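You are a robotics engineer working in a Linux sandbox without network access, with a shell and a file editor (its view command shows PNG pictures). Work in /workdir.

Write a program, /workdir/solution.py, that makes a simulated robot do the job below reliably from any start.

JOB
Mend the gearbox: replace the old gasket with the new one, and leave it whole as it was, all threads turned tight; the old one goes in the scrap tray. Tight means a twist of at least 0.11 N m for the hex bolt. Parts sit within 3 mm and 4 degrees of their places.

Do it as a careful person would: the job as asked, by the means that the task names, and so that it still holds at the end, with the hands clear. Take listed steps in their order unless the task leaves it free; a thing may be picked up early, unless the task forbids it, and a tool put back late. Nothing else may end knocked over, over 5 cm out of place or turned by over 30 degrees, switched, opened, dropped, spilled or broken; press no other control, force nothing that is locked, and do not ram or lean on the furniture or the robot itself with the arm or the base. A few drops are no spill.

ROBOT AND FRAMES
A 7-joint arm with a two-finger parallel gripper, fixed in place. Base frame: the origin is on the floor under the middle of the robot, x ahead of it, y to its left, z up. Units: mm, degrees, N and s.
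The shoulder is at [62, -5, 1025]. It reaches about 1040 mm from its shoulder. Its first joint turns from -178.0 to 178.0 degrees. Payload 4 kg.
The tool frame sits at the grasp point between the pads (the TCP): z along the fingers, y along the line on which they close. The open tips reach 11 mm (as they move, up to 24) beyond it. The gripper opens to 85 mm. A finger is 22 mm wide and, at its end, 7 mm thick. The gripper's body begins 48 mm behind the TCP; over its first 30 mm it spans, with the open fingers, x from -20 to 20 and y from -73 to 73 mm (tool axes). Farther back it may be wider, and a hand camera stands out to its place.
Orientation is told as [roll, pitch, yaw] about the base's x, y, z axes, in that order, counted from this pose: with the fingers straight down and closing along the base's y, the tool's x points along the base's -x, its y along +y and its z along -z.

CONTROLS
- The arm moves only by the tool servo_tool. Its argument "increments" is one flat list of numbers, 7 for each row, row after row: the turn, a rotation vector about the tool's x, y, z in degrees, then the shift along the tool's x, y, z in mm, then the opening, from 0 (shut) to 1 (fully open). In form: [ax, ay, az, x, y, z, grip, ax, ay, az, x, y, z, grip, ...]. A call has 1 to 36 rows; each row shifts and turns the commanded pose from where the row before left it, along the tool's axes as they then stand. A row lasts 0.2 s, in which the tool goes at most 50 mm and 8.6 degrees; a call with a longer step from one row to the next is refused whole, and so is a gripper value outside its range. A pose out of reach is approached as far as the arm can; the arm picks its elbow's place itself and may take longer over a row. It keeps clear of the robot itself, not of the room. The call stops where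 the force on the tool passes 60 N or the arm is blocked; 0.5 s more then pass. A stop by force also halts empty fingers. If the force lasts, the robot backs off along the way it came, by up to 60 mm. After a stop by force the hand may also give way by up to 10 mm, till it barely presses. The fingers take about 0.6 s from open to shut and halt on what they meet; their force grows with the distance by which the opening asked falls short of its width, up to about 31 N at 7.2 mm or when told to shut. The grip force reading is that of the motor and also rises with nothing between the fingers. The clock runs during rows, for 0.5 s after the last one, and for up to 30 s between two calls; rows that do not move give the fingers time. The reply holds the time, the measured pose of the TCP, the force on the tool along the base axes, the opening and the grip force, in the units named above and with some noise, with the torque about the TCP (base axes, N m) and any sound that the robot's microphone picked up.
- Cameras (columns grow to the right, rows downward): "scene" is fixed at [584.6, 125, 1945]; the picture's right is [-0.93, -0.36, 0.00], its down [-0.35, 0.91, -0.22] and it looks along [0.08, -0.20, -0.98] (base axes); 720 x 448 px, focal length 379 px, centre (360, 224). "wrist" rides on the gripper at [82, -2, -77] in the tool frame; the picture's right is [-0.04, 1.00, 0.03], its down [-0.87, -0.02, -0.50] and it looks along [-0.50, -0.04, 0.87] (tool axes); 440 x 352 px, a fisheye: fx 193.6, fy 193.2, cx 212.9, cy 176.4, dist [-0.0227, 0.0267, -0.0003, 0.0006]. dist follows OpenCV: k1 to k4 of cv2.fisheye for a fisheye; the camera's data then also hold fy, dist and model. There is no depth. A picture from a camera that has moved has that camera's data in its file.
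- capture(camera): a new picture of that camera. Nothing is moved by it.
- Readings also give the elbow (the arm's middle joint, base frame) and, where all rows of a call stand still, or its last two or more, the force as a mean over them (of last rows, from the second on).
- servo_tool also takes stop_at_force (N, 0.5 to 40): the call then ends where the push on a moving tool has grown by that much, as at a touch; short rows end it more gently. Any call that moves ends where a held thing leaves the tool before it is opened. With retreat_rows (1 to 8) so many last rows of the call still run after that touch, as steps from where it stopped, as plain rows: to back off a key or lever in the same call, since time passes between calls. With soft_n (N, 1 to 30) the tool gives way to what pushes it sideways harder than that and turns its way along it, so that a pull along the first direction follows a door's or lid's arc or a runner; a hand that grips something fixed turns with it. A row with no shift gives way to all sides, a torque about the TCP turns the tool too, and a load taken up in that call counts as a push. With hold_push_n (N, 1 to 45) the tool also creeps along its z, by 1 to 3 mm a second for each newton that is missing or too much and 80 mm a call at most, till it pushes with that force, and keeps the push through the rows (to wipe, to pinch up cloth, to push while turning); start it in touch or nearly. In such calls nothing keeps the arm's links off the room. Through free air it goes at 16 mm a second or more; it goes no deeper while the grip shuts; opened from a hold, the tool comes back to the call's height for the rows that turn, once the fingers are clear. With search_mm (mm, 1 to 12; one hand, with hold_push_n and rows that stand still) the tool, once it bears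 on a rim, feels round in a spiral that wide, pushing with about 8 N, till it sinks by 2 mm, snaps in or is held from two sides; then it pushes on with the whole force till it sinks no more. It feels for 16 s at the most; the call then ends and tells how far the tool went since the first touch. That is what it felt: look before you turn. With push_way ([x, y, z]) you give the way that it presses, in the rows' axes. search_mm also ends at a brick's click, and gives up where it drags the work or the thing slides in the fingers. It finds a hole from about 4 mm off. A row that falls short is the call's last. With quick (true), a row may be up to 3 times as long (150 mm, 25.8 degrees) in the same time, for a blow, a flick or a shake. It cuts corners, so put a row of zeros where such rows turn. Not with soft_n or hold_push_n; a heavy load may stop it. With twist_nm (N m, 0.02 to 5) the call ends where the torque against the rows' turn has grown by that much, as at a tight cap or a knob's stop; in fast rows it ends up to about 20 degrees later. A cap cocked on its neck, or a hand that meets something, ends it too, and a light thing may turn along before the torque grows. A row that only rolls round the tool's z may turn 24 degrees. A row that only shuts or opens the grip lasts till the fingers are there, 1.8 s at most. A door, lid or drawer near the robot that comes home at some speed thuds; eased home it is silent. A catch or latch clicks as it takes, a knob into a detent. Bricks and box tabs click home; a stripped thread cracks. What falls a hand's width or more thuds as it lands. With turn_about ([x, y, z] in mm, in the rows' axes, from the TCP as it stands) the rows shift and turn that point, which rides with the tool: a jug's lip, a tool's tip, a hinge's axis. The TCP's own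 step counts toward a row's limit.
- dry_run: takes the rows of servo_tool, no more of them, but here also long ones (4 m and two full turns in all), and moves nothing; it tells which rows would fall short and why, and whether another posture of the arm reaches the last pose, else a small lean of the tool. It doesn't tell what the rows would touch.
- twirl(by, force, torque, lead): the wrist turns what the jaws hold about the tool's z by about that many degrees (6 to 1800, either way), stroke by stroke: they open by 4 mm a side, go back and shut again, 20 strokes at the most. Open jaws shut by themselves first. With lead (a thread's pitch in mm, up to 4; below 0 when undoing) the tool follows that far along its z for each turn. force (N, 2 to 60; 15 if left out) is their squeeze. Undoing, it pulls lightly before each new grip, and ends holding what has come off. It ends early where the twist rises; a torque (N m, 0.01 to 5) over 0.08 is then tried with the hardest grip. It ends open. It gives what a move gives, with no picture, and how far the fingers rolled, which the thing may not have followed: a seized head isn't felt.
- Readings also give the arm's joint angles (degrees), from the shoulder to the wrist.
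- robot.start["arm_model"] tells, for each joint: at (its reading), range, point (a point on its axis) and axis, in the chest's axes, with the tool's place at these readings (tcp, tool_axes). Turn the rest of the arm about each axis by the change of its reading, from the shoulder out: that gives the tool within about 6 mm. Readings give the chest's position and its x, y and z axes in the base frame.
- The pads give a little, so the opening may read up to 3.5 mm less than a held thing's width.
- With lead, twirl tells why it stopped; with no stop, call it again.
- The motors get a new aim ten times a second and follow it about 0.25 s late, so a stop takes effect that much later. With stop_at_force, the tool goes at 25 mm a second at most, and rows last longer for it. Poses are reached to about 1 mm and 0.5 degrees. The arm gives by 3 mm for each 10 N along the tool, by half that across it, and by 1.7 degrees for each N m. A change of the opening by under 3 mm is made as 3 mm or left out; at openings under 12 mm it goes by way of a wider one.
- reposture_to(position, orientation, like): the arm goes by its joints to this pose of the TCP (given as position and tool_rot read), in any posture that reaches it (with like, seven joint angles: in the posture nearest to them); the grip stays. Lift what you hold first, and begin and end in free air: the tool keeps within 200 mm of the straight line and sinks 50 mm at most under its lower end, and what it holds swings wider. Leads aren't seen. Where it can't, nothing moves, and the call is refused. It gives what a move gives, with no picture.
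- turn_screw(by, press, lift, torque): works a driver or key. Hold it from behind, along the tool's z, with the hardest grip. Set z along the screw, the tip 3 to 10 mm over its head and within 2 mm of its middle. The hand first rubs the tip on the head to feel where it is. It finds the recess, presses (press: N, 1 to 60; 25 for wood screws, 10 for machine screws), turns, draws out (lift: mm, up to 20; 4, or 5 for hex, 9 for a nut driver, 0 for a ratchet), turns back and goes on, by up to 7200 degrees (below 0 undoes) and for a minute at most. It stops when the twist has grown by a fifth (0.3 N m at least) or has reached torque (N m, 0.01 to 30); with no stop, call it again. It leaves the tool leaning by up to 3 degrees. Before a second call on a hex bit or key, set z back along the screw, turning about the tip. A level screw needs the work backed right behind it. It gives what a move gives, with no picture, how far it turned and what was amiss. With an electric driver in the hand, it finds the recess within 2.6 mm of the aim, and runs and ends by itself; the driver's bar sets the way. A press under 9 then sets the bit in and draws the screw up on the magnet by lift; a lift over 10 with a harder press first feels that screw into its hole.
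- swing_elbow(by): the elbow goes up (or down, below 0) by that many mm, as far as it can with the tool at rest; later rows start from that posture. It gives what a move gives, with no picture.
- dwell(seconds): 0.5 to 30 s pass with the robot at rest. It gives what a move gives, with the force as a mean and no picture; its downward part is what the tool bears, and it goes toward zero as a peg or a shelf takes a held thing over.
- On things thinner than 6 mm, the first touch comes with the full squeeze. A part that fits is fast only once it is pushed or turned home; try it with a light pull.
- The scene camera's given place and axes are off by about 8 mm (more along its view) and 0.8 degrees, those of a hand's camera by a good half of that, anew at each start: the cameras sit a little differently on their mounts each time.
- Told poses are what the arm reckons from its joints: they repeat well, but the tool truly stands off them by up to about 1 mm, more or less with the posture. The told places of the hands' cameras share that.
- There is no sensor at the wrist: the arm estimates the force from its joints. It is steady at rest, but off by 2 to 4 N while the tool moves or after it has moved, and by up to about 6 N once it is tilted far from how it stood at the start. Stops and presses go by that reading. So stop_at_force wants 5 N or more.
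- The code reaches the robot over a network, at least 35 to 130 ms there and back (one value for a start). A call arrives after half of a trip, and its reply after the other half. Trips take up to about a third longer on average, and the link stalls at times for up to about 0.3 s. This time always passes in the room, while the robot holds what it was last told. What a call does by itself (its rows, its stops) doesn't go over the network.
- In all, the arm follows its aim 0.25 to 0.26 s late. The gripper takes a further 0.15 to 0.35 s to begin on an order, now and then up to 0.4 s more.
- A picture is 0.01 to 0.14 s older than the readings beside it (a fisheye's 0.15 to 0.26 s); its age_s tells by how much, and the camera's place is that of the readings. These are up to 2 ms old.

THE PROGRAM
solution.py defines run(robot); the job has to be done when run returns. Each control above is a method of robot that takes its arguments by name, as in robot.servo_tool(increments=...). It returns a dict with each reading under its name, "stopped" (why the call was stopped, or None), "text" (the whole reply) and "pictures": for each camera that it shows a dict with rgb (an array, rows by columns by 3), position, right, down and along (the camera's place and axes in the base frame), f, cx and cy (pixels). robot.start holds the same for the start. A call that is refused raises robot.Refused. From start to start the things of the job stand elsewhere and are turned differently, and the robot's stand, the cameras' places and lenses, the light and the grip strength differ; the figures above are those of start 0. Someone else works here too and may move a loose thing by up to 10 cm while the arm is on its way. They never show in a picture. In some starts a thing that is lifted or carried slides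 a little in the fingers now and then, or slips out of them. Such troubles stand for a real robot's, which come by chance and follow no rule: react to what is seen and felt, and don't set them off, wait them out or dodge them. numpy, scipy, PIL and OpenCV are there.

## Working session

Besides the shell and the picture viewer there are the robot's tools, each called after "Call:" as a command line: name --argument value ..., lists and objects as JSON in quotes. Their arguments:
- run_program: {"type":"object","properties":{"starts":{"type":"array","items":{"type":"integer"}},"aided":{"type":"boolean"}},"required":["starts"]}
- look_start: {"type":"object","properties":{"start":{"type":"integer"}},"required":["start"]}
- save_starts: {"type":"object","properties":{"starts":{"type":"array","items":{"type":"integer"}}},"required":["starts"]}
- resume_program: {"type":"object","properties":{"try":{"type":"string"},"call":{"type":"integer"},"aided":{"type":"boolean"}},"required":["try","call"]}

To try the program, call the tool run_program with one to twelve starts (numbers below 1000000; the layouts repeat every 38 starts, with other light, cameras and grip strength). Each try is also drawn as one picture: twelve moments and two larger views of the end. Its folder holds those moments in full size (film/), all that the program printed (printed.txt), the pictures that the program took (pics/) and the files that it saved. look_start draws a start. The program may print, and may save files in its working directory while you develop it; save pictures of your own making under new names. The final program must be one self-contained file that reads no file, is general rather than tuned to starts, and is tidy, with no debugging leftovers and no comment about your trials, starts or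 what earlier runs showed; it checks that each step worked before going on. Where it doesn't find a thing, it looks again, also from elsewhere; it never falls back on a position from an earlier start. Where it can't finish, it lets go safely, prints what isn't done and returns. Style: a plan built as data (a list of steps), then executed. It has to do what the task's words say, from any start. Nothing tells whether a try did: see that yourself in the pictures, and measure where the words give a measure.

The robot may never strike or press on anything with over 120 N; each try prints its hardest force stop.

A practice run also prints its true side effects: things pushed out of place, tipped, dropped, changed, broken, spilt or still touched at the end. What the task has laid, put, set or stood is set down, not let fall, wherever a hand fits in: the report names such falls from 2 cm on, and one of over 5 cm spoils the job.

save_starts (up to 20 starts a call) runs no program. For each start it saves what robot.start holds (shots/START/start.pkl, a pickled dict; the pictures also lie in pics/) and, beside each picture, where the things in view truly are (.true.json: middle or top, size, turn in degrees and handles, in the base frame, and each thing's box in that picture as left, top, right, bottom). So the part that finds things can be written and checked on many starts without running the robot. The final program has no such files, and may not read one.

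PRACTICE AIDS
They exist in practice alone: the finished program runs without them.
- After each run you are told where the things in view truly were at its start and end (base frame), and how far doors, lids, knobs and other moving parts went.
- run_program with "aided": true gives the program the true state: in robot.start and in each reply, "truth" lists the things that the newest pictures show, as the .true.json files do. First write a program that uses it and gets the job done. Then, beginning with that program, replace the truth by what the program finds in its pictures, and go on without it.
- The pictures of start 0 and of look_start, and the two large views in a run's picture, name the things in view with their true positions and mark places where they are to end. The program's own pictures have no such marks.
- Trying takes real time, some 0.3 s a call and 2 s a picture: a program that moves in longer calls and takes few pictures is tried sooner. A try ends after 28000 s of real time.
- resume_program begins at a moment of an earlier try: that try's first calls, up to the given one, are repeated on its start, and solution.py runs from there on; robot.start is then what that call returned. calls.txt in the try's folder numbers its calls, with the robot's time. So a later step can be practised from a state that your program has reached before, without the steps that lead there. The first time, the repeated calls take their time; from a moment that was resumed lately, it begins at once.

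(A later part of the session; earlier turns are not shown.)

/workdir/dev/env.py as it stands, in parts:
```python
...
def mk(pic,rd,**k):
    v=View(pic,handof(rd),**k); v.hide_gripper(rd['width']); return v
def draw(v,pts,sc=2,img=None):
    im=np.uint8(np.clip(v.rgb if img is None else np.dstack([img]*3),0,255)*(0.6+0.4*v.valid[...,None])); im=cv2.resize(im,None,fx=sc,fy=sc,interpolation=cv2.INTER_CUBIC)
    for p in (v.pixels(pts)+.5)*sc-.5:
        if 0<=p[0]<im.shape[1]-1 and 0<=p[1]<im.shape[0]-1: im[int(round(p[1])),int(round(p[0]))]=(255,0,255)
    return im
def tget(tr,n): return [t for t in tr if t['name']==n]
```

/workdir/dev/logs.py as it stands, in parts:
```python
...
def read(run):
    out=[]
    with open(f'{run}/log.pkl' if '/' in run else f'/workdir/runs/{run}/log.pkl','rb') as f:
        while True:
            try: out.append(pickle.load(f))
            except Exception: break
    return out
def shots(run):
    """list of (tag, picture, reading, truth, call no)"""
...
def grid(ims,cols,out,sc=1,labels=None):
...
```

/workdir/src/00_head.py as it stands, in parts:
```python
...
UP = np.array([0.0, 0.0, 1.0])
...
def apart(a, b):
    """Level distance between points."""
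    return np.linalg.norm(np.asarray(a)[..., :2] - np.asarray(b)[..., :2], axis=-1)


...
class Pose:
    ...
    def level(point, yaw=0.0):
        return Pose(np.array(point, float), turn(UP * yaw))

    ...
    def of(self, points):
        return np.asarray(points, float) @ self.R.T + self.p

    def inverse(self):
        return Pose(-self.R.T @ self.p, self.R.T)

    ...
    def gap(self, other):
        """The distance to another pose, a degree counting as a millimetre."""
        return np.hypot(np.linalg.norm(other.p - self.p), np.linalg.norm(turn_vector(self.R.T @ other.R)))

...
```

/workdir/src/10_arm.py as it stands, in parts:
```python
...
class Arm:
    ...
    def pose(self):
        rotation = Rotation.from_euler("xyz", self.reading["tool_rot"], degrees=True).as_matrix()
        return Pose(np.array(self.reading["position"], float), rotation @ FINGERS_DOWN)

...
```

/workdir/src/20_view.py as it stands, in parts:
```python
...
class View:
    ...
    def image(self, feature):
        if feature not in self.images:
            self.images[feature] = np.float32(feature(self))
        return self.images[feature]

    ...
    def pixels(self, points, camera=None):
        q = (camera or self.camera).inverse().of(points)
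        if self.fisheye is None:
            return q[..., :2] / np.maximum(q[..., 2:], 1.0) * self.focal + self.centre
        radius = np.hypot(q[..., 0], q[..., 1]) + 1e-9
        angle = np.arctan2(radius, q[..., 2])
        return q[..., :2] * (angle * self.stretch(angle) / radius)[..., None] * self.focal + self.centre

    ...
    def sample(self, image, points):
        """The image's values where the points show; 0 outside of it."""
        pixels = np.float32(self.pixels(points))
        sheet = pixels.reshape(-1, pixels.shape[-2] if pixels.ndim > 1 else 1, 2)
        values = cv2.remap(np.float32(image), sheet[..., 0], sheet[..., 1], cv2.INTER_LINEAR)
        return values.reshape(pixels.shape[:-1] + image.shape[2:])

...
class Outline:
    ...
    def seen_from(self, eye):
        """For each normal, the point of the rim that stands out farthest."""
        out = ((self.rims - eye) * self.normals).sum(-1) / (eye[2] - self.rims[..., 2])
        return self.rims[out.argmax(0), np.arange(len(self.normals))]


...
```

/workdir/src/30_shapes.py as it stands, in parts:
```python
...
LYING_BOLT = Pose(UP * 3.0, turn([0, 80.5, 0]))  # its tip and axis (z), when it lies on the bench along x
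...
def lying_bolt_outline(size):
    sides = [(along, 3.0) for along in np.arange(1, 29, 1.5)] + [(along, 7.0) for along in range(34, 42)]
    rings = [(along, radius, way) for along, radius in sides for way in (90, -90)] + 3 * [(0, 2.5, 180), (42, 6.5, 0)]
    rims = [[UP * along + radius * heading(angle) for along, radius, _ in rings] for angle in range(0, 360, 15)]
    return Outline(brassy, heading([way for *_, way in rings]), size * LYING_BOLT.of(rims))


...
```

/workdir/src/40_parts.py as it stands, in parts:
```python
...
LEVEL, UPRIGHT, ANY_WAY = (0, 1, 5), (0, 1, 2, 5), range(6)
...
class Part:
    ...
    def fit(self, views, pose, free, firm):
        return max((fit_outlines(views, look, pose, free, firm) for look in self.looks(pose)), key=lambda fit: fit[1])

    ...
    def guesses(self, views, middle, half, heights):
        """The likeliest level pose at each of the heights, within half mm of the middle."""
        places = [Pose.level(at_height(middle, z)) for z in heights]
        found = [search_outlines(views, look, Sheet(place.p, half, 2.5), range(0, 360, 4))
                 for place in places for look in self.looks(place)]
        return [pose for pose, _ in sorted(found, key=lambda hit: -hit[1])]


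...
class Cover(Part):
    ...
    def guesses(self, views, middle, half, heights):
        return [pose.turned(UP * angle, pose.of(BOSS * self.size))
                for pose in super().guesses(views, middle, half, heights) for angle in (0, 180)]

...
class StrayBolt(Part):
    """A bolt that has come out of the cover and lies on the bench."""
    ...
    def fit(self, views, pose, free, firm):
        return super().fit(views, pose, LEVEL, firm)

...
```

```bash
cd /workdir && cat src/40_parts.py
```

```text
# ---------------------------------------------------------------- the loose parts

LEVEL, UPRIGHT, ANY_WAY = (0, 1, 5), (0, 1, 2, 5), range(6)


@dataclass(frozen=True)
class Grip:
    """Where the pads take a part, how far the tips reach past that point, and the hand's yaw in the part's frame."""
    point: np.ndarray
    depth: float
    yaw: float
    opening: float
    width: float
    play: float


class Part:
    """Something that is carried; pose is where it was last seen. Each of its looks is a list of outlines."""
    height = 0.0
    side_lean = 15.0  # how far the hand may lean toward one finger in taking it

    def __init__(self, name, size, pose):
        self.name, self.size, self.pose, self.lost = name, size, pose, False

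    def fit(self, views, pose, free, firm):
        return max((fit_outlines(views, look, pose, free, firm) for look in self.looks(pose)), key=lambda fit: fit[1])

    def sighted(self, views, guesses, free, firm=0.05, needed=0.5):
        """Fit the part to the pictures from each guess and keep the best, if the needed share of its edge is found."""
        fits = []
        for guess in guesses:
            fits.append(self.fit(views, guess, free, firm))
            if fits[-1][1] > 0.7:
                break
        pose, share = max(fits, key=lambda fit: fit[1])
        if share > needed:
            self.pose, self.lost = pose, False
        return share > needed

    def guesses(self, views, middle, half, heights):
        """The likeliest level pose at each of the heights, within half mm of the middle."""
        places = [Pose.level(at_height(middle, z)) for z in heights]
        found = [search_outlines(views, look, Sheet(place.p, half, 2.5), range(0, 360, 4))
                 for place in places for look in self.looks(place)]
        return [pose for pose, _ in sorted(found, key=lambda hit: -hit[1])]


class Gasket(Part):
    def __init__(self, name, size, pose, *colours):
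        super().__init__(name, size, pose)
        self.outlines = [gasket_outline(size, colour) for colour in colours]
        self.outline = self.outlines[0]

    def looks(self, pose):
        return [[outline] for outline in self.outlines]

    def tab_shows(self, views, pose):
        """How much of its colour there is at the place of the tab, in the picture that shows it best."""
        points = pose.of(self.size * Sheet(TAB_END + [0, 6, 0], 3, 1).points)
        return max(np.median(view.sample(view.image(self.outline.feature) * view.valid, points)) for view in views)

    def grips(self, bench):
        """On the housing or on the bare bench, only the tab can be had."""
        def grip(point, depth, yaw, opening, width, play):
            point = self.size * np.array(point)
            return Grip(point, min(depth, self.pose.of(point)[2] - bench + 0.7), yaw, opening, width * self.size, play)

        tab = [grip(TAB_END + [0, 11, 0], 5.5, -90, 36, TAB_WIDTH, 3.5)]
        band = [grip([x, side * (41.05 - 0.1794 * x), 0], 4.0, yaw - side * 10.2, 18, BAND_WIDTH, 2.5)
                for x, side in ((15, 1), (18, -1), (28, 1), (3, 1), (30, -1)) for yaw in (0, 180)]
        return band + tab if 4 < self.pose.p[2] - bench < 35 else tab


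class Cover(Part):
    """The cover with the undone bolts, which stay in its holes."""
    height, side_lean = HEAD_TOP, 0.0

    def __init__(self, name, size, seat):
        super().__init__(name, size, seat)
        self.seat = seat

    def looks(self, pose):
        """The bolts hang by their heads, unless they stand on their threads or on the bench."""
        tip = BOLT_TIP * self.size
        support = tip + THREAD_DEPTH if apart(pose.p, self.seat.p) < 5 else -HOUSING_HEIGHT * self.size
        rise = np.clip(self.seat.p[2] + support - pose.p[2] - tip, 0, -tip)
        return [[seal_outline(self.size), heads_outline(self.size, rise=rise)]]

    def guesses(self, views, middle, half, heights):
        return [pose.turned(UP * angle, pose.of(BOSS * self.size))
                for pose in super().guesses(views, middle, half, heights) for angle in (0, 180)]

    def grips(self, bench):
        """Across the cover first: held so, it bears a push on the gasket's tab."""
        return [Grip(self.size * BOSS - 6 * UP, 8, yaw, 68, BOSS_WIDTH * self.size, 4) for yaw in (180, 0, -90, 90)]


class StrayBolt(Part):
    """A bolt that has come out of the cover and lies on the bench."""

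    def looks(self, pose):
        return [[lying_bolt_outline(self.size)]]

    def fit(self, views, pose, free, firm):
        return super().fit(views, pose, LEVEL, firm)

    def guesses(self, views, middle, half, heights):
        return super().guesses(views, middle, half, [self.pose.p[2]])

    def grips(self, bench):
        """By the head, with the pads' edge just clear of its flange."""
        return [Grip(LYING_BOLT.of(UP * 35) * self.size + [11, 0, 0], 6.5, yaw, 27, HEAD_WIDTH * self.size, 4) for yaw in (180, 0)]

    def standing(self, tip, side):
        """Its pose when upright, with what lay uppermost facing the given bearing."""
        return Pose.level(tip, side + 180) @ Pose(LYING_BOLT.p * self.size, LYING_BOLT.R).inverse()
```

```bash
cd /workdir && sed -n 1,290p src/50_job.py
```

```text
# ---------------------------------------------------------------- seeing, picking and placing

SIGHT = unit([-0.31, -0.035, 0.95])  # in the tool's axes: the middle of what the hand camera sees past the fingers
REST_HEIGHT, TRAY_FLOOR, TRAY_RIM = 17.5, 4.0, 30.0
HEAD_OPENING = 25.0


class HeldFast(Unfinished):
    """A gripped part did not come away."""


class Worker:
    def __init__(self, robot):
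        self.arm = Arm(robot)
        self.camera_place = self.arm.pose.inverse().of(robot.start["pictures"]["wrist"]["position"])
        self.mount, self.white = np.zeros(6), np.ones(3)
        self.bench = -np.inf
        self.held = self.grip = self.in_hand = self.refuge = None

    def picture(self):
        picture = self.arm.robot.capture(camera="wrist")["pictures"]["wrist"]
        view = View(picture, self.arm.pose, self.mount, self.white)
        view.hide_gripper(self.arm.width)
        return view

    def aloft(self, pose):
        """The pose, raised so that the hand and its load clear everything on the bench."""
        raised = pose.shifted(UP * max(self.bench + (165 if self.held else 145) - pose.p[2], 0))
        return self.arm.leaned(raised, raised.p, spare=8)

    def travel(self, goal, opening=None):
        arm = self.arm
        near = apart(arm.aim.p, goal.p) < 15 and arm.aim.shifted(goal.p - arm.aim.p).gap(goal) < 15
        way = [] if near else [self.aloft(arm.aim), self.aloft(goal)]
        stopped = arm.hover(*way, goal, opening=0 if self.held else opening)
        if self.held:
            self.check_hold()
        if stopped:
            raise Unfinished(stopped)

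    def feel_top(self, top, force=6):
        """Touch a level face with the shut fingers; returns how much higher it is than the point given."""
        arm = self.arm
        goal = hand_down(top + UP * tip_reach(0), arm.easy_yaw(top))
        self.travel(goal.shifted(UP * 14), 0)
        rise = arm.lower(goal, force, leeway=-6, beyond=8)
        arm.go(goal.shifted(UP * 14))
        return rise

    def look(self, target, yaw=0.0, pitch=0.0, distance=200.0):
        """A picture of a point; a pitch below 0 looks more steeply down on it."""
        hand = hand_down(target, self.arm.easy_yaw(target) + yaw)
        hand = hand.turned(hand.R[:, 1] * pitch)
        hand = self.arm.leaned(hand.freed((0, 1, 2), -self.camera_place - SIGHT * distance), target)
        self.travel(self.aloft(hand), FULL_OPENING)
        return self.picture()

    def overview(self, sides):
        views = []
        for side in sides:
            hand = hand_down(self.arm.shoulder + [500, side, 65], 180).turned([0, -25, 0])
            self.arm.go(self.aloft(self.arm.aim))
            self.arm.hover(hand, opening=0 if self.held else FULL_OPENING)
            views.append(self.picture())
        return views

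    def ever_wider(self, point):
        """Pictures with the area that they cover: round a point, then of the whole bench."""
        yield [self.look(point, yaw, -10, 260) for yaw in (-50, 50)], point, 230
        for side in sorted((-280, 0, 280), key=lambda y: abs(y - point[1])):
            yield self.overview((side - 60, side + 60)), self.arm.shoulder + [640, side, 0], 320

    def find(self, part):
        heights = self.bench + np.array([GASKET_THICKNESS, REST_HEIGHT, 35, HOUSING_HEIGHT * part.size])
        for views, middle, half in self.ever_wider(at_height(part.pose.p, self.bench + 20)):
            if part.sighted(views, part.guesses(views, middle, half, heights), ANY_WAY, 0.3):
                views = [self.look(part.pose.p, yaw) for yaw in (70, -70)]
                if part.sighted(views, [part.pose], ANY_WAY, needed=0.55):
                    return
        raise Unfinished(f"{part.name} is nowhere to be seen")

    def hand_for(self, part, grip, target):
        """The hand's pose in the part's frame, leaning as little as reach at both ends allows; None if there is none."""
        arm = self.arm
        upright = hand_down(grip.point + UP * (tip_reach(grip.width) - grip.depth), grip.yaw)
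        outward = part.pose.R.T @ np.cross(unit(at_height(part.pose.of(grip.point) - arm.shoulder, 0)), UP)
        for angle in np.arange(0.0, 36.0):
            axes = [upright.R[:, 1], -upright.R[:, 1]] + [outward] * int(angle < part.side_lean)
            for axis in axes:
                hand = upright.turned(axis * angle, grip.point).shifted(UP * 0.1 * angle)
                if all(arm.reaches(end @ hand) for end in (part.pose, target)):
                    return hand
        return None

    def pick(self, part, target):
        """Take the part and lift it clear, in a grip that can also set it at the target."""
        if part.lost:
            self.find(part)
        for grip in part.grips(self.bench):
            hand = self.approach(part, grip, target)
            if hand is not None and self.grasp(part, grip, hand):
                return
        raise Unfinished(f"{part.name} could not be gripped")

    def approach(self, part, grip, target):
        """Bring the open fingers over the part, following it if it has been moved; returns what hand_for does."""
        for _ in range(3):
            hand, expected = self.hand_for(part, grip, target), part.pose
            if hand is None:
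                return None
            self.travel((expected @ hand).shifted(UP * max(32, self.bench + 48 - expected.of(grip.point)[2])), grip.opening)
            if part.sighted([self.picture()], [expected], LEVEL) and part.pose.gap(expected) < 5:
                return hand
            self.find(part)
        raise Unfinished(f"{part.name} is not seen under the hand")

    def grasp(self, part, grip, hand):
        arm, goal, above = self.arm, part.pose @ hand, self.arm.aim
        arm.go(goal.shifted(UP * (grip.depth + 10)), step=5, stop_at_force=10)
        gripped = arm.lower(goal, force=6, leeway=1.5, beyond=0) < 2.0 and abs(arm.jaws(0) - grip.width) < grip.play
        if gripped:
            self.held, self.grip, self.in_hand, self.refuge = part, grip, arm.pose.inverse() @ part.pose, part.pose
            stopped = arm.go(goal.shifted(UP * 32), step=4, stop_at_force=15)
            self.check_hold()
            if not stopped:
                return True
            arm.go(goal, step=2)
            self.release(self.refuge)
            raise HeldFast(f"{part.name} does not come away")
        arm.jaws(grip.opening)
        arm.go(above, step=8)
        return False

    def check_hold(self):
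        part = self.held
        part.pose = self.arm.pose @ self.in_hand
        if self.arm.width < 2:
            self.held, part.lost = None, True
            raise Unfinished(f"{part.name} slipped out of the fingers")

    def measure_hold(self):
        """See how the held part sits in the fingers, between which it may have slid or swung; returns the picture."""
        self.check_hold()
        part, hand, view = self.held, self.arm.pose, self.picture()
        pads = hand.of([0, 0, 18])
        guesses = [part.pose.turned(hand.R[:, 1] * swung, pads).shifted(hand.R @ [across, 0, along])
                   for swung in (0, -8, 8, -16, 16) for along in (0, 6) for across in (0, -6, 6)]
        if not part.sighted([view], guesses, ANY_WAY, 0.2):
            raise Unfinished(f"{part.name} is not seen in the fingers")
        self.in_hand = hand.inverse() @ part.pose
        return view

    def holding_at(self, target):
        """The hand's pose that has the held part at the target, or tilted there as little as reach allows."""
        return self.arm.leaned(target @ self.in_hand.inverse(), target.p, spare=10)

    def carry(self, target, clearance):
        """Bring the held part over the target; returns a picture from there."""
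        self.travel(self.aloft(self.holding_at(target)))
        self.measure_hold()
        self.travel(self.holding_at(target).shifted(UP * clearance))
        return self.measure_hold()

    def set_down(self, target, snug=12.0):
        """Lower the held part onto the target and let go; stopped more than snug above it, feel for its pins first."""
        arm, goal = self.arm, self.holding_at(target)
        arm.go(goal.shifted(UP * (arm.aim.p[2] - goal.p[2] - 3)), step=3)
        left = arm.lower(goal, force=6, leeway=2, beyond=6)
        self.check_hold()
        if left > 12:
            arm.go(arm.aim.shifted(UP * 20), step=4)
            raise Unfinished(f"{self.held.name} stopped {left:.0f} mm above its place")
        if left > snug:
            arm.feel_in(push=7)
        self.release(target)

    def release(self, place):
        self.held.pose, self.held = place, None
        self.arm.jaws(self.grip.opening)
        self.arm.hover(self.arm.aim.shifted(UP * 30), step=8)

    def empty_hand(self):
        """After trouble: set what is still held down where it is safe, and open the fingers."""
        if self.held:
            goal = self.holding_at(self.refuge)
            self.arm.hover(self.aloft(self.arm.aim), self.aloft(goal))
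            self.arm.lower(goal, force=6, leeway=4, beyond=6)
            self.release(self.refuge)
        elif self.arm.opening == 0:
            self.arm.jaws(HEAD_OPENING)


# ---------------------------------------------------------------- the steps of the job

BOLTS = range(len(BOLT_HOLES))
TORQUE = 0.16  # N m: well over the 0.11 asked, and under what makes the pads slip round the head
TAB_SHOWS, TRAY_RED = 0.4, 0.25
MOUNT_FIRMNESS = np.array([0.1, 0.1, 0.1, 1, 1, 1])


class Job(Worker):
    def __init__(self, robot):
        super().__init__(robot)
        self.size = 1.03
        self.seat = self.tray = self.tray_size = self.aside = None
        self.new_gasket = self.old_gasket = self.cover = None
        self.home = hand_down(self.arm.shoulder + [390, 0, 75], 180)
        self.overviews = []
        self.peel_pushes = iter((20, 28, 36))

    def raise_arm(self):
        """Take up an elbow-up posture with every joint near the middle of its range."""
        try:
            self.arm.reposture(self.home, [0, 15, 0, 80, 0, 85, 0])
        except self.arm.robot.Refused:
            self.stand_clear()
            raise

    def survey(self):
        """The bench's height and colour, and roughly where the new gasket, the gearbox and the tray are."""
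        self.overviews = views = self.overview((-120, 120, 300, -300) if self.overviews else (-120, 120))
        middle = self.arm.shoulder + [660, 0, 0]

        def likeness(z):
            sheets = [view.sample(view.raw, Sheet(at_height(middle, z), 250, 4).points) for view in views[:2]]
            first, second = (np.tanh((cv2.GaussianBlur(s, (0, 0), 1) - cv2.GaussianBlur(s, (0, 0), 4)) / 3) for s in sheets)
            return np.mean(first * second)

        self.bench = max(middle[2] - np.arange(100.0, 400.0, 3.0), key=likeness)
        middle = at_height(middle, self.bench)
        self.white = np.median(views[0].sample(views[0].raw, Sheet(middle, 220, 4).points), axis=(0, 1))
        for view in views:
            view.correct(self.mount, self.white)
        gasket = self.new_gasket = Gasket("the new gasket", self.size, None, green)
        if not gasket.sighted(views, gasket.guesses(views, middle, 600, [self.bench + REST_HEIGHT]), UPRIGHT):
            raise Unfinished("the new gasket is not seen")
        sheet = Sheet(middle + UP * HOUSING_HEIGHT * self.size, 450, 3)
        self.seat, score = search_outlines(views, self.gearbox_outlines(), sheet, range(0, 180, 3))
        if score < 0.2:
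            raise Unfinished("the gearbox is not seen")
        if not self.tray_sighted(views, middle, 600):
            raise Unfinished("the scrap tray is not seen")

    def gearbox_outlines(self):
        return [plate_outline(self.size), seal_outline(self.size), heads_outline(self.size)]

    def tray_sighted(self, views, middle, half):
        sheet = Sheet(at_height(middle, self.bench + TRAY_RIM), half, 2.5)
        for patch in sheet.patches(sheet.spread(views, red)[0] > TRAY_RED, bridge=25)[:4]:
            pose, (length, width) = rectangle(patch)
            if 140 < width <= length < 300 and len(patch) * sheet.cell ** 2 > 0.7 * length * width:
                self.tray, self.tray_size = pose, np.array([length, width])
                return True
        return False

    def calibrate(self):
        """Fit the camera's mount and the parts' size to pictures of the new gasket from several sides."""
        gasket, views, matches = self.new_gasket, [], []
        for yaw, pitch, distance in ((-100, 0, 205), (0, 30, 230), (0, 0, 240), (100, 0, 205)):
            views.append(self.look(gasket.pose.p, yaw, pitch, distance))
        views += self.overviews
        pose, size, mount = gasket.pose, gasket.size, self.mount
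        for view in views:
            if gasket.sighted([view], gasket.guesses([view], pose.p, 130, [pose.p[2]]), UPRIGHT):
                matches += match_outlines([view], [gasket.outline], gasket.pose, 1.5)[0]
        for search in (5, 3, 2, 2):
            fit = least_squares(
                lambda x: np.r_[edge_misses(matches, pose.freed(UPRIGHT, x[:4]), 1 + x[4] / 100, x[5:]), x[5:] * MOUNT_FIRMNESS],
                np.r_[np.zeros(5), mount], loss="soft_l1", f_scale=0.3).x
            pose, size, mount = pose.freed(UPRIGHT, fit[:4]), size * (1 + fit[4] / 100), fit[5:]
            for view in views:
                view.correct(mount, self.white)
            matches = match_outlines(views, [gasket_outline(size, green)], pose, search)[0]
        shares = [np.sum(np.abs(edge_misses([match], pose)) < 0.7) / len(gasket.outline.normals) for match in matches]
        if min(shares[:4]) < 0.6 or max(shares[4:]) < 0.5:
            self.survey()
            raise Unfinished("the pictures of the new gasket do not agree")
        self.size, self.mount, self.new_gasket = size, mount, Gasket(gasket.name, size, pose, green)

    def measure_gearbox(self):
        """The gasket's seat, from the base plate, the shaft seal and the bolts; the old tab tells which way round it is."""
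        size, outlines = self.size, self.gearbox_outlines()
        old = self.old_gasket = Gasket("the old gasket", size, None, rusty, less_red)
        views = [self.look(self.seat.of(UP * COVER_HEIGHT), yaw, pitch, 170)
                 for yaw, pitch in ((90, 5), (0, 25), (0, -5), (-90, 5))]
        rough, _ = search_outlines(views, outlines, Sheet(self.seat.p, 170, 2), range(0, 180, 2))
        ways = [rough.turned(UP * angle, rough.of(BOSS * size)) for angle in (0, 180)]
        seat, share = fit_outlines(views, outlines, max(ways, key=lambda way: old.tab_shows(views, way)), UPRIGHT)
        if share < 0.4:
            self.survey()
```

```bash
cd /workdir && sed -n 290,560p src/50_job.py; cat tmp/ex23.py; cat dev/mk.sh; cat dev/logger.py
```

```text
            self.survey()
            raise Unfinished("the gearbox is not seen clearly")
        rise = self.feel_top(seat.of(BOSS * size))
        if abs(rise) > 5:
            raise Unfinished("the cover is not felt where it is seen")
        self.seat = old.pose = seat.shifted(UP * rise)
        self.bench = self.seat.p[2] - HOUSING_HEIGHT * size
        self.cover = Cover("the cover", size, self.seat)

    def head_top(self, n):
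        return self.seat.of(self.size * (BOLT_HOLES[n] + UP * HEAD_TOP))

    def to_head(self, n, rise, yaw):
        """Bring the open fingers round the head of a bolt that stands this far above tight."""
        top = self.head_top(n) + UP * rise
        goal = hand_down(top + UP * (tip_reach(HEAD_WIDTH) - 6), self.arm.easy_yaw(top) + yaw)
        self.travel(goal.shifted(UP * 18), HEAD_OPENING)
        if self.arm.lower(goal, force=7, leeway=1.5, beyond=0) > 2.5:
            raise Unfinished(f"the fingers do not get round the head of bolt {n + 1}")

    def leave_head(self):
        self.arm.jaws(HEAD_OPENING)
        self.arm.go(self.arm.aim.shifted(UP * 18))

    def spin_bolt(self, n, way, strokes):
        for _ in range(strokes):
            trouble = self.arm.spin(way, HEAD_OPENING)
            if trouble:
                raise Unfinished(f"in turning bolt {n + 1}: {trouble}")

    def undo_bolt(self, n, rise=0.0, strokes=7):
        """Turn a bolt off its thread; it stays in its hole in the cover."""
        self.to_head(n, rise, -STROKE / 2)
        for count in (strokes, 1, 1):
            self.spin_bolt(n, -1, count)
            free = self.arm.tug(HEAD_OPENING) < 1.5
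            if free:
                break
        self.leave_head()
        if not free:
            raise Unfinished(f"bolt {n + 1} does not come off its thread")

    def free_place(self):
        """The nearest place for the cover on the bare bench behind the gearbox."""
        outward = unit(at_height(self.seat.p - self.arm.shoulder, 0))
        middle = at_height(self.seat.p + 150 * outward, self.bench)
        view, sheet = self.look(middle, 0, -20, 300), Sheet(middle, 330, 3)
        rgb = np.log(cv2.GaussianBlur(view.sample(view.rgb, sheet.points), (0, 0), 1) + 6)
        free = (np.ptp(rgb, axis=-1) < 0.28) & (rgb.mean(-1) > np.log(0.4 * self.white.mean()))
        free &= (view.sample(view.valid, sheet.points) > 0.9) & ((sheet.points - self.seat.p) @ outward > -40)
        free &= (np.abs(self.seat.inverse().of(sheet.points)[..., :2]) > self.size * np.array(PLATE_HALVES)).any(-1)
        room = ndimage.distance_transform_edt(np.pad(free, 1))[1:-1, 1:-1] * sheet.cell
        if room.max() < 80:
            raise Unfinished("there is no room for the cover on the bench")
        places = sheet.points[room >= min(room.max(), 95)]
        place = places[apart(places, self.arm.shoulder).argmin()]
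        return Pose.level(place, bearing(place - self.arm.shoulder))

    def find_tray(self):
        """Returns the pictures that show it."""
        for views, middle, half in self.ever_wider(self.tray.p):
            if self.tray_sighted(views, middle, half):
                return views
        raise Unfinished("the scrap tray is not seen")

    def tray_is_below(self, view):
        """Whether what shows of the tray's place, past the held part, is still all tray."""
        edge = 1.08 * self.old_gasket.outline.rims[0]
        view.hide(self.held.pose.of([edge, edge + UP * self.held.height]))
        points = self.tray.of(Sheet(np.zeros(3), 1, 0.02).points * [*(self.tray_size / 2 - 10), 0])
        seen = view.sample(view.valid, points) > 0.9
        return np.mean(view.sample(view.image(red), points)[seen] > TRAY_RED) > 0.85

    def in_tray(self, skew=0.0):
        """The pose of a gasket that lies in the middle of the tray, turned by skew from its length."""
        yaw = self.seat.yaw + wrap(self.tray.yaw - self.seat.yaw, 180) + skew
        edge = Pose.level(np.zeros(3), yaw - self.tray.yaw).of(self.old_gasket.outline.rims[0])
        middle = self.tray.of(-(edge.min(0) + edge.max(0)) / 2)
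        return Pose.level(at_height(middle, self.bench + TRAY_FLOOR + GASKET_THICKNESS), yaw)

    def pick_cover(self, target):
        try:
            self.pick(self.cover, target)
        except HeldFast:
            for n in BOLTS:
                self.undo_bolt(n, THREAD_DEPTH - 1, strokes=1)
            raise

    def take_cover_off(self):
        self.aside = self.aside or self.free_place()
        if self.cover.lost or self.cover.pose.gap(self.aside) > 20:
            self.find_tray()
            self.move_cover_aside()

    def move_cover_aside(self, gasket_clings=False):
        cover, place = self.cover, self.aside
        self.pick_cover(place)
        self.refuge = place
        for known in (gasket_clings, False, False):
            self.travel(self.aloft(self.arm.aim))
            if self.old_gasket.tab_shows([self.measure_hold()], cover.pose) < TAB_SHOWS and not known:
                break
            self.peel_into_tray(next(self.peel_pushes, 40))
        self.carry(place, 22)
        self.set_down(place)
        if not cover.sighted([self.picture()], [place], LEVEL):
            self.find(cover)

    def peel_into_tray(self, push):
        """Lever a clinging gasket off the held cover by pressing its tab on the tray's floor."""
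        arm = self.arm
        for skew, tilt in product((0, -20, 20, -40, 40), (12, 16, 20, 25)):
            flat = self.in_tray(skew)
            tilted = flat.turned(flat.R[:, 0] * tilt, flat.of(self.size * TAB_END))
            if arm.reaches(tilted @ self.in_hand.inverse()):
                break
        if not self.tray_is_below(self.carry(tilted, 42)):
            raise Unfinished("the scrap tray is no longer where it was")
        goal = self.holding_at(tilted)
        arm.go(goal.shifted(UP * 38), goal.shifted(UP * 6), step=4, stop_at_force=10)
        arm.go(goal.shifted(-UP * push), step=1.5, stop_at_force=push)
        arm.hover(goal.shifted(UP * 42), step=2.5)

    def old_gasket_is_scrapped(self):
        gasket, views = self.old_gasket, self.find_tray()
        guesses = gasket.guesses(views, self.tray.p, 170, [self.in_tray().p[2]])
        if not gasket.sighted(views, guesses, ANY_WAY, 0.3, needed=0.7):
            return False
        edge = self.tray.inverse().of(gasket.pose.of(gasket.outline.rims[0]))
        return (np.abs(edge[:, :2]) < self.tray_size / 2).all()

    def scrap_old_gasket(self):
        gasket = self.old_gasket
        if self.old_gasket_is_scrapped():
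            return
        self.find(self.cover)
        if gasket.tab_shows([self.look(self.cover.pose.p)], self.cover.pose) > TAB_SHOWS:
            self.move_cover_aside(gasket_clings=True)
        else:
            place = self.in_tray()
            self.pick(gasket, place)
            if not self.tray_is_below(self.carry(place, 35)):
                self.find_tray()
                place = self.in_tray()
                self.carry(place, 35)
            self.set_down(place)
        if not self.old_gasket_is_scrapped():
            raise Unfinished("the old gasket is not seen in the tray")

    def lay_new_gasket(self):
        gasket = self.new_gasket
        self.pick(gasket, self.seat)
        self.carry(self.seat, 18)
        self.set_down(self.seat, snug=7)
        views = [self.look(self.seat.p, yaw, 0, 180) for yaw in (50, -50)]
        if not gasket.sighted(views, [self.seat], ANY_WAY) or gasket.pose.gap(self.seat) > 4 or gasket.pose.tilt > 1.5:
            raise Unfinished("the new gasket does not lie flat on its seat")

    def refit_cover(self):
        self.pick_cover(self.seat)
        self.carry(self.seat, 22)
        self.set_down(self.seat, snug=3.5)
        views = [self.look(self.seat.of(UP * COVER_HEIGHT), yaw, 0, 170) for yaw in (70, -70)]
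        if not self.cover.sighted(views, [self.seat], ANY_WAY) or self.cover.pose.gap(self.seat) > 8:
            raise Unfinished("the cover is not seen on its seat")
        if self.feel_top(self.seat.of(BOSS * self.size), force=12) > 1.8:
            raise Unfinished("the cover does not go down on its pins")

    def put_bolt_back(self, n):
        """Find a stray bolt and stand it in its hole, with the hand lying over to the side, away from the cover."""
        arm, mouth = self.arm, self.seat.of(self.size * (BOLT_HOLES[n] + UP * COVER_HEIGHT))
        bolt = StrayBolt(f"bolt {n + 1}", self.size, self.aside)
        inward = arm.easy_yaw(mouth)
        target = bolt.standing(mouth - UP * 14, inward + np.copysign(55, wrap(bearing(mouth - self.seat.p) - inward)))
        self.find(bolt)
        if all(self.hand_for(bolt, grip, target) is None for grip in bolt.grips(self.bench)):
            self.turn_bolt_round(bolt)
        self.pick(bolt, target)
        self.travel(self.holding_at(target).shifted(UP * 22))
        if arm.lower(self.holding_at(target), force=6, leeway=6, beyond=0) > 6:
            arm.feel_in(push=7)
        self.check_hold()
        if bolt.pose.p[2] > target.p[2] + 8:
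            raise Unfinished(f"{bolt.name} does not go into its hole")
        self.release(target)

    def turn_bolt_round(self, bolt):
        """Lay a stray bolt with its head half toward the robot."""
        inward = self.arm.easy_yaw(bolt.pose.p)
        place = Pose.level(self.aside.p, inward + np.copysign(60, wrap(bolt.pose.yaw - inward)))
        self.pick(bolt, bolt.pose)
        self.travel(self.holding_at(place).shifted(UP * 40))
        self.arm.lower(self.holding_at(place), force=6, leeway=20, beyond=10)
        self.release(place)
        self.find(bolt)

    def screw_in_bolt(self, n):
        self.to_head(n, THREAD_DEPTH, STROKE / 2)
        if self.arm.jaws(0) < 4:
            self.leave_head()
            self.put_bolt_back(n)
            self.to_head(n, THREAD_DEPTH, STROKE / 2)
        self.spin_bolt(n, 1, 5)
        self.leave_head()

    def tighten_bolt(self, n):
        self.to_head(n, 1.5, 0)
        tight = any("rose to the torque" in self.arm.twirl(by=720, force=30, torque=TORQUE, lead=PITCH) for _ in range(2))
        self.leave_head()
        if not tight:
            raise Unfinished(f"bolt {n + 1} does not come tight")
        if abs(self.feel_top(self.head_top(n))) > 2:
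            raise Unfinished(f"the head of bolt {n + 1} is not down on the cover")

    def inspect(self):
        if self.new_gasket.tab_shows([self.look(self.seat.p, 90, 0, 180)], self.seat) < TAB_SHOWS:
            raise Unfinished("the new gasket's tab is not seen under the cover")
        if not self.old_gasket_is_scrapped():
            raise Unfinished("the old gasket is not seen in the tray")

    def stand_clear(self):
        self.travel(self.home)


PLAN = [
    ("raise the arm", Job.raise_arm),
    ("find the things on the bench", Job.survey),
    ("calibrate the hand camera", Job.calibrate),
    ("measure the gearbox", Job.measure_gearbox),
    *[(f"undo bolt {n + 1}", Job.undo_bolt, n) for n in BOLTS],
    ("take the cover off", Job.take_cover_off),
    ("put the old gasket in the scrap tray", Job.scrap_old_gasket),
    ("lay the new gasket on the housing", Job.lay_new_gasket),
    ("put the cover back", Job.refit_cover),
    *[(f"screw bolt {n + 1} in", Job.screw_in_bolt, n) for n in BOLTS],
    *[(f"tighten bolt {n + 1}", Job.tighten_bolt, n) for n in BOLTS],
    ("inspect the work", Job.inspect),
    ("take the hand away", Job.stand_clear),
]
ATTEMPTS = 5


def attempt(job, title, action, *arguments):
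    """Whether the step got done, in a few attempts that each begin with an empty hand."""
    for _ in range(ATTEMPTS):
        try:
            job.empty_hand()
            action(job, *arguments)
            return True
        except (Unfinished, job.arm.robot.Refused) as trouble:
            print(f"Trouble with the step '{title}': {trouble}")
    return False


def run(robot):
    job = Job(robot)
    for number, step in enumerate(PLAN):
        if not attempt(job, *step):
            attempt(job, *PLAN[-1])
            print("Not done: " + "; ".join(title for title, *_ in PLAN[number:-1] or [step]))
            return
    print("The gearbox is mended.")

def _lose(job):
    rng=np.random.default_rng(int(job.seat.p[0]*10)); n=job._n=int(rng.integers(4)); arm=job.arm
    job.aside=job.free_place(); job.undo_bolt(n)
    job.to_head(n,THREAD_DEPTH,0); arm.jaws(0); arm.go(arm.aim.shifted(UP*40),step=4)
    p=job.aside.p+np.r_[rng.uniform(-40,40,2),0]+UP*70
    h=hand_down(p,arm.easy_yaw(p)).turned(heading(rng.uniform(0,360))*15); h=arm.leaned(h,p)
    arm.go(job.aloft(arm.aim),job.aloft(h),h); arm.jaws(30,rest=10); print('n',n)
def _again(job):
    n=int(np.random.default_rng(int(job.seat.p[0]*10)).integers(4))
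    job.screw_in_bolt(n); job.tighten_bolt(n)
PLAN=PLAN[:4]+[('lose',_lose),('again',_again)]+PLAN[-1:]
ATTEMPTS=2
#!/bin/bash
# mk.sh [experiment.py]: build solution.py with the logger
cd /workdir; cat src/*.py "$@" dev/logger.py > solution.py; python3 -c "import solution"


# ---- development wrapper
import pickle as _pk, time as _tm
class _Log:
    def __init__(s,robot):
        s._r=robot; s.start=dict(robot.start); s.Refused=robot.Refused; s.f=open('log.pkl','wb'); s.truth={}; s.n=0
        if 'arm_model' not in s.start:
            s.start.update(robot.dwell(seconds=0.5)); s.start['pictures']=robot.capture(camera='wrist')['pictures']; s.n=2
            s.start['arm_model']=dict(point=[[62,-5,0],[62,-5,0],[0,0,0],[62,-5,420.9],[0,0,0],[62,-5,735.3]],tcp=[62,-5,735.3+309.5])
        if 'wrist' not in s.start.get('pictures',{}): s.start['pictures']=robot.capture(camera='wrist')['pictures']; s.n+=1
        _pk.dump(('start',{},s.start),s.f); s._t(s.start)
    def _t(s,r):
        d={}
        for t in r.get('truth',[]): d.setdefault(t['name'],[]).append(t)
        s.truth.update(d)
    def __getattr__(s,name):
        fn=getattr(s._r,name)
        def call(**kw):
            r=fn(**kw); s.n+=1; _pk.dump((name,kw,r),s.f); s.f.flush(); s._t(r); return r
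        return call
    def mark(s,tag): _pk.dump(('mark',{},tag),s.f)
    def note(s,**kw): _pk.dump(('note',kw,{}),s.f); s.f.flush()
def _P(p): return None if p is None else (p.p.tolist(),p.R.tolist())
def _state(j):
    return dict(mount=list(map(float,j.mount)),white=list(map(float,j.white)),bench=None if j.bench is None else float(j.bench),size=float(j.size),seat=_P(j.seat),tray=_P(j.tray),aside=_P(j.aside),
                tray_size=None if j.tray_size is None else list(map(float,j.tray_size)),parts=[_P(p.pose) if p else None for p in (j.new_gasket,j.old_gasket,j.cover)],opening=float(j.arm.opening))
_run=run
_RESUME=globals().get('_RESUME')
def run(robot):
    global PLAN
    L=_Log(robot)
    def step(i,title,fn):
        def f(job,*a):
            if _RESUME and job.seat is None:
                S=_RESUME[1]; Q=lambda p:Pose(np.array(p[0]),np.array(p[1])); P=[Q(p) for p in S['parts']]
                job.mount,job.white,job.bench,job.size,job.seat,job.tray=np.array(S['mount']),np.array(S['white']),S['bench'],S['size'],Q(S['seat']),Q(S['tray'])
                job.new_gasket=Gasket('the new gasket',job.size,P[0],green); job.old_gasket=Gasket('the old gasket',job.size,P[1],rusty,less_red); job.cover=Cover('the cover',job.size,P[2])
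                job.cover.seat=job.seat; job.aside=Q(S['aside']) if S.get('aside') else (P[2] if _RESUME[0]>8 else None); job.tray_size=np.array(S['tray_size']); job.arm.opening=S['opening']
                if '_hook' in globals(): _hook(job,L)
            L.note(kind='step',i=i,title=title,state=_state(job),n=L.n+(_RESUME[3] if _RESUME else 0)); L.mark(title)
            try: return fn(job,*a)
            except Exception as e: L.note(kind='trouble',text=repr(e)); raise
        return f
    PLAN=[(t,step(i,t,fn),*a) for i,(t,fn,*a) in enumerate(PLAN)]
    if _RESUME: PLAN=PLAN[_RESUME[0]:_RESUME[2]]
    if '_ONLY' in globals(): PLAN=[PLAN[i] for i in _ONLY]
    for cls in (Part,):
        def wrapfit(old):
            def fit(self,views,pose,free,*a,**k):
                q,sh=old(self,views,pose,free,*a,**k); L.note(kind='fit',name=self.name,size=float(self.size),guess=_P(pose),pose=_P(q),share=float(sh),views=len(views),free=len(list(free))); return q,sh
            return fit
        cls.fit=wrapfit(cls.fit)
    for cls,nm in ((Arm,'lower'),(Arm,'tug'),(Gasket,'tab_shows'),(Job,'tray_is_below'),(Worker,'feel_top'),(Job,'old_gasket_is_scrapped'),(Job,'tray_sighted')):
        def wrapl(old,nm):
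            def f(self,*a,**k):
                r=old(self,*a,**k); L.note(kind=nm,left=float(r)); return r
            return f
        setattr(cls,nm,wrapl(getattr(cls,nm),nm))
    _run(L)
```

```bash
cd /workdir && cat tmp/t20.py; cat dev/env.py; cat dev/trace.py; cat dev/res.py; ls runs | tail -20
```

```text
exec(open('/workdir/dev/env.py').read())
Q=lambda p:Pose(np.array(p[0]),np.array(p[1]))
run='046_start116'; st=[kw['state'] for n,kw,r in read(run) if n=='note' and kw['kind']=='step'][-1]; K=dict(mount=np.array(st['mount']),white=np.array(st['white']))
S={s[4]:s for s in shots(run)}; ims=[]
for ns in ((224,226),(228,230),(232,)):
    V=[mk(S[n][1],S[n][2],**K) for n in ns]; b=StrayBolt('b',st['size'],Pose.level([860,-40,st['bench']]))
    t=time.time(); g=b.guesses(V,b.pose.p,230,[]); p,sh=b.fit(V,g[0],LEVEL,0.05); print(g[0].p,g[0].yaw,p.of(LYING_BOLT.of(UP*21)*b.size),p.yaw,sh,time.time()-t)
import sys,time,glob; sys.path.insert(0,'/workdir/dev')
from logs import *
for f in sorted(glob.glob('/workdir/src/*.py')): exec(open(f).read())
np.set_printoptions(precision=2,suppress=True,linewidth=170)
def handof(rd): return Pose(np.array(rd['position']),Rotation.from_euler('xyz',rd['tool_rot'],degrees=True).as_matrix()@FINGERS_DOWN)
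def mk(pic,rd,**k):
    v=View(pic,handof(rd),**k); v.hide_gripper(rd['width']); return v
def draw(v,pts,sc=2,img=None):
    im=np.uint8(np.clip(v.rgb if img is None else np.dstack([img]*3),0,255)*(0.6+0.4*v.valid[...,None])); im=cv2.resize(im,None,fx=sc,fy=sc,interpolation=cv2.INTER_CUBIC)
    for p in (v.pixels(pts)+.5)*sc-.5:
        if 0<=p[0]<im.shape[1]-1 and 0<=p[1]<im.shape[0]-1: im[int(round(p[1])),int(round(p[0]))]=(255,0,255)
    return im
def tget(tr,n): return [t for t in tr if t['name']==n]
"""trace.py RUN [step substring] [-q]: compact trace; -q only notes"""
exec(open('/workdir/dev/env.py').read())
Q=lambda p:Pose(np.array(p[0]),np.array(p[1]))
def true_pose(tr,name,near,s):
    key={'the new gasket':'new gasket','the old gasket':'old gasket','the cover':'side cover'}.get(name,'hex bolt')
    T=tget(tr or [],key)
    if not T: return None,None
    t=min(T,key=lambda t:apart(t['centre'],near))
    return t,{'side cover':np.array([5.75,3.2,19.9])*s,'hex bolt':UP*21*s}.get(key,np.array([5.5,-8.3,-.75])*s)
def trace(run,sel='',quiet=False):
    on=False;n=0;tr=None;last=None
    for name,kw,r in read(run):
        if name in('mark','start'): continue
        if name=='note':
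            if kw['kind']=='step':
                on=any(x in kw['title'] for x in sel.split('|'))
                if on: print('##',kw['i'],kw['title'],'@',kw['n'])
            elif not on: pass
            elif kw['kind']=='fit':
                q=Q(kw['pose']); t,c=true_pose(tr,kw['name'],q.p,kw['size'])
                print('    fit',kw['name'],'v%d f%d sh %.2f moved %.1f tilt %.1f'%(kw['views'],kw['free'],kw['share'],q.gap(Q(kw['guess'])),q.tilt),*(('err',np.round(q.of(c)-t['centre'],1),'%.1f'%wrap(q.yaw-t['yaw'],60 if 'bolt' in kw['name'] else 360),'ttilt',t['tilt']) if t else (np.round(q.p),)))
            else: print('    ',*[round(v,1) if isinstance(v,float) else v for v in kw.values()])
            continue
        n+=1
        if name=='capture':
            tr=r.get('truth')
            if on and not quiet:
                T=[t for t in tr or [] if t['name'] in('hex bolt','side cover','new gasket','old gasket')]
                T=sorted(T,key=lambda t:np.linalg.norm(np.array(t['centre'])-last['position']))[:2]
                print(n,'cap',*[(t['name'][:5],[int(v) for v in t['centre']],int(t['yaw']),t['tilt']) for t in T])
        else:
            last=r
            if on and not quiet: print(n,name[:5],r['t'],r['position'],np.round(r['tool_rot']).astype(int),'F',np.round(r['contact_force']).astype(int),'w',r['width'],(r['stopped'] or '')[:60],r.get('fingers rolled',''),r.get('sound',''))
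if __name__=='__main__':
    a=[x for x in sys.argv[1:] if x!='-q']; trace(a[0],a[1] if len(a)>1 else '','-q' in sys.argv)
"""res.py RUN step_index [end_index]: writes tmp/res.py with the job's state at that step"""
exec(open('/workdir/dev/env.py').read())
run,i=sys.argv[1],int(sys.argv[2]); end=int(sys.argv[3]) if len(sys.argv)>3 else 99
kw=[kw for n,kw,r in read(run) if n=='note' and kw['kind']=='step' and kw['i']==i][0]
open('/workdir/tmp/res.py','w').write(f"\n_RESUME=({i},{kw['state']!r},{end},{kw['n']})\n")
print(kw['title'],'call',kw['n'])
044_start5
045_start29
046_start114
046_start115
046_start116
046_start64
046_start65
046_start66
046_start67
046_start69
046_start70
046_start72
046_start73
046_start74
047_start3
047_start4
047_start6
047_start7
047_start8
047_start9
```

```bash
cd /workdir && for d in runs/047*; do echo "== $d"; ls -la $d | head -12 | tail -9; cat $d/printed.txt; tail -2 $d/calls.txt | cut -c1-200; done 2>&1 | head -100; cat dev/logs.py; diff <(cat src/*.py) solution.py | head -5
```

```text
== runs/047_start3
drwxr-xr-x  4 agent agent     4096 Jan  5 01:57 .
drwxr-xr-x 98 agent agent     4096 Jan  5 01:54 ..
-rw-r--r--  1 agent agent     1274 Jan  1  1970 calls.txt
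drwxr-xr-x  2 agent agent     4096 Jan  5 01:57 film
-rw-r--r--  1 agent agent  1670171 Jan  1  1970 film.png
-rw-r--r--  1 agent agent 10922503 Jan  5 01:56 log.pkl
drwxr-xr-x  2 agent agent     4096 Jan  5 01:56 pics
-rw-r--r--  1 agent agent      132 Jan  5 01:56 printed.txt
-rw-r--r--  1 agent agent    59532 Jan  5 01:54 solution.py
t 0.3840212746166799
grip [ -9.84055117 -62.79691933   0.        ] -90 22.6
carried 22.6 0.12228369676507496
The gearbox is mended.
62 131.1 s servo_tool
63 135.7 s servo_tool
== runs/047_start4
drwxr-xr-x  4 agent agent     4096 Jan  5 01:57 .
drwxr-xr-x 98 agent agent     4096 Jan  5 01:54 ..
-rw-r--r--  1 agent agent     2049 Jan  1  1970 calls.txt
drwxr-xr-x  2 agent agent     4096 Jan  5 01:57 film
-rw-r--r--  1 agent agent  1559123 Jan  1  1970 film.png
-rw-r--r--  1 agent agent 13856861 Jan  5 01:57 log.pkl
drwxr-xr-x  2 agent agent     4096 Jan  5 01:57 pics
-rw-r--r--  1 agent agent      130 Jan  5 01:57 printed.txt
-rw-r--r--  1 agent agent    59532 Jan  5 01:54 solution.py
t 0.47460521613670603
grip [ 3.1717029  42.83046452  0.        ] -10.2 7.6
carried 7.6 0.20740921568323417
The gearbox is mended.
98 211.4 s servo_tool
99 216.5 s servo_tool
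== runs/047_start6
drwxr-xr-x  4 agent agent     4096 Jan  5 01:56 .
drwxr-xr-x 98 agent agent     4096 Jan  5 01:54 ..
-rw-r--r--  1 agent agent     1275 Jan  1  1970 calls.txt
drwxr-xr-x  2 agent agent     4096 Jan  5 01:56 film
-rw-r--r--  1 agent agent  1668166 Jan  1  1970 film.png
-rw-r--r--  1 agent agent 10948131 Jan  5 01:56 log.pkl
drwxr-xr-x  2 agent agent     4096 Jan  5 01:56 pics
-rw-r--r--  1 agent agent      129 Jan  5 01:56 printed.txt
-rw-r--r--  1 agent agent    59532 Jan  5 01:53 solution.py
t 0.5174317874078043
grip [15.08057852 38.56506076  0.        ] -10.2 7.5
carried 7.5 0.19039278618684427
The gearbox is mended.
62 140.1 s servo_tool
63 145.8 s servo_tool
== runs/047_start7
drwxr-xr-x  4 agent agent     4096 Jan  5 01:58 .
drwxr-xr-x 98 agent agent     4096 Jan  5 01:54 ..
-rw-r--r--  1 agent agent     2365 Jan  1  1970 calls.txt
drwxr-xr-x  2 agent agent     4096 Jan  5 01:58 film
-rw-r--r--  1 agent agent  1769979 Jan  1  1970 film.png
-rw-r--r--  1 agent agent 14813623 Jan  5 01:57 log.pkl
drwxr-xr-x  2 agent agent     4096 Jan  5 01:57 pics
-rw-r--r--  1 agent agent      131 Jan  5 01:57 printed.txt
-rw-r--r--  1 agent agent    59532 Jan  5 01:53 solution.py
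t 0.4985594697714987
grip [ 30.94116434 -36.78698166   0.        ] 10.2 7.6
carried 7.6 0.31234973533484295
The gearbox is mended.
112 246.5 s servo_tool
113 251.4 s servo_tool
== runs/047_start8
drwxr-xr-x  4 agent agent     4096 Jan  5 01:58 .
drwxr-xr-x 98 agent agent     4096 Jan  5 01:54 ..
-rw-r--r--  1 agent agent     3436 Jan  1  1970 calls.txt
drwxr-xr-x  2 agent agent     4096 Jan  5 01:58 film
-rw-r--r--  1 agent agent  1703894 Jan  1  1970 film.png
-rw-r--r--  1 agent agent 19660800 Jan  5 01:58 log.pkl
drwxr-xr-x  2 agent agent     4096 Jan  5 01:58 pics
-rw-r--r--  1 agent agent      198 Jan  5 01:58 printed.txt
-rw-r--r--  1 agent agent    59532 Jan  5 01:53 solution.py
t 0.48233471053661103
Trouble with the step 'again': the new gasket could not be gripped
grip [ 18.25963943 -38.36634284   0.        ] 10.2 7.6
carried 7.6 0.2972377662416989
The gearbox is mended.
160 310.2 s servo_tool
161 315.0 s servo_tool
== runs/047_start9
drwxr-xr-x  4 agent agent     4096 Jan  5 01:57 .
drwxr-xr-x 98 agent agent     4096 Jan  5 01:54 ..
-rw-r--r--  1 agent agent     2450 Jan  1  1970 calls.txt
drwxr-xr-x  2 agent agent     4096 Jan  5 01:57 film
-rw-r--r--  1 agent agent  1713446 Jan  1  1970 film.png
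-rw-r--r--  1 agent agent 15315866 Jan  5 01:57 log.pkl
drwxr-xr-x  2 agent agent     4096 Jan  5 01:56 pics
-rw-r--r--  1 agent agent      355 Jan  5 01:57 printed.txt
-rw-r--r--  1 agent agent    59532 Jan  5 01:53 solution.py
Trouble with the step 'drop': the new gasket slipped out of the fingers
t 0.3902644712901747
Trouble with the step 'again': the new gasket could not be gripped
Trouble with the step 'again': stopped in row 9: the force on the tool passed its limit at 60 N (the readings are from after the stop); the commanded pose is now the measured one
Not done: again
116 206.9 s servo_tool
117 210.2 s servo_tool
import pickle,sys,cv2,numpy as np,glob
def read(run):
    out=[]
    with open(f'{run}/log.pkl' if '/' in run else f'/workdir/runs/{run}/log.pkl','rb') as f:
        while True:
            try: out.append(pickle.load(f))
            except Exception: break
    return out
def shots(run):
    """list of (tag, picture, reading, truth, call no)"""
    out=[];tag='';last=None;n=0
    for name,kw,r in read(run):
        if name=='mark': tag=r; continue
        if name=='note': continue
        if name!='start': n+=1
        if 'position' in r: last=r
        if name=='capture': out.append((tag,list(r['pictures'].values())[0],last,r.get('truth'),n))
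    return out
def grid(ims,cols,out,sc=1,labels=None):
    ims=[cv2.resize(np.ascontiguousarray(i if i.ndim==3 else np.dstack([i]*3)),None,fx=sc,fy=sc,interpolation=cv2.INTER_CUBIC if sc>=1 else cv2.INTER_AREA) for i in ims]
    if labels:
        for i,l in zip(ims,labels): cv2.putText(i,str(l),(3,14),0,0.5,(255,255,0),1)
    h=max(i.shape[0] for i in ims);w=max(i.shape[1] for i in ims)
    ims=[cv2.copyMakeBorder(i,0,h-i.shape[0],0,w-i.shape[1],0) for i in ims]
    while len(ims)%cols: ims.append(ims[0]*0)
    cv2.imwrite(out,np.vstack([np.hstack(ims[i:i+cols]) for i in range(0,len(ims),cols)])[...,::-1])
1262a1263,1335
> 
> def _lose(job):
>     rng=np.random.default_rng(int(job.seat.p[0]*10)); n=job._n=int(rng.integers(4)); arm=job.arm
>     job.aside=job.free_place(); job.undo_bolt(n)
```

```bash
cd /workdir && cat > tmp/t21.py <<'E'
exec(open('/workdir/dev/env.py').read())
Q=lambda p:Pose(np.array(p[0]),np.array(p[1]))
run='046_start116'; st=[kw['state'] for n,kw,r in read(run) if n=='note' and kw['kind']=='step'][-1]; K=dict(mount=np.array(st['mount']),white=np.array(st['white']))
S={s[4]:s for s in shots(run)}; ims=[]
V=[mk(S[n][1],S[n][2],**K) for n in (224,226)]; b=StrayBolt('b',st['size'],Pose.level([860,-40,st['bench']]))
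g=b.guesses(V,b.pose.p,230,[]); p,sh=b.fit(V,g[0],LEVEL,0.05)
c=p.of(LYING_BOLT.of(UP*21)*b.size)
L=sorted([n for n in S if n>=224],key=lambda n:np.linalg.norm(np.array(S[n][1]['position'])-c))
o=lying_bolt_outline(b.size)
for n in L:
    v=mk(S[n][1],S[n][2],**K)
    if v.sample(v.valid,c[None])[0]<1: continue
    q,sh=b.fit([v],p,LEVEL,0.05)
    print(n,np.linalg.norm(v.camera.p-c),sh,q.gap(p),[ (t['centre'],t['yaw'],t['tilt'],t.get('size')) for t in tget(S[n][3],'hex bolt') if apart(t['centre'],c)<10])
    im=draw(v,q.of(o.seen_from(q.inverse().of(v.camera.p))),6); x,y=np.int32(v.pixels(c)*6)
    im2=draw(v,q.of(o.seen_from(q.inverse().of(v.camera.p))),6,img=v.image(brassy)*255)
    if min(x,y)>150: ims+= [im[y-150:y+150,x-150:x+150],im2[y-150:y+150,x-150:x+150]]
    if len(ims)>=12: break
grid(ims,4,'tmp/a.png')
E
python3 tmp/t21.py
```

```text
269 183.74877075837662 0.4166666666666667 15.873153729176455 [([856.0, 35.0, 806.0], 16.0, 80, [16.0, 16.0, 42.0])]
234 204.7663307489833 0.3 22.40578329269219 [([856.0, 35.0, 806.0], 16.0, 80, [16.0, 16.0, 42.0])]
228 222.96052599621012 0.6 0.5078337433394431 [([856.0, 35.0, 806.0], 16.0, 80, [16.0, 16.0, 42.0])]
267 248.46889731083485 0.55 12.803118740889012 [([856.0, 35.0, 806.0], 16.0, 80, [16.0, 16.0, 42.0])]
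276 249.28437718959492 0.5740740740740741 18.674779151500516 [([856.0, 35.0, 806.0], 16.0, 80, [16.0, 16.0, 42.0])]
230 253.50533182622175 0.45 3.703623234646811 [([856.0, 35.0, 806.0], 16.0, 80, [16.0, 16.0, 42.0])]
226 256.16244115493004 0.6333333333333333 1.3545270383341919 [([856.0, 35.0, 806.0], 16.0, 80, [16.0, 16.0, 42.0])]
```

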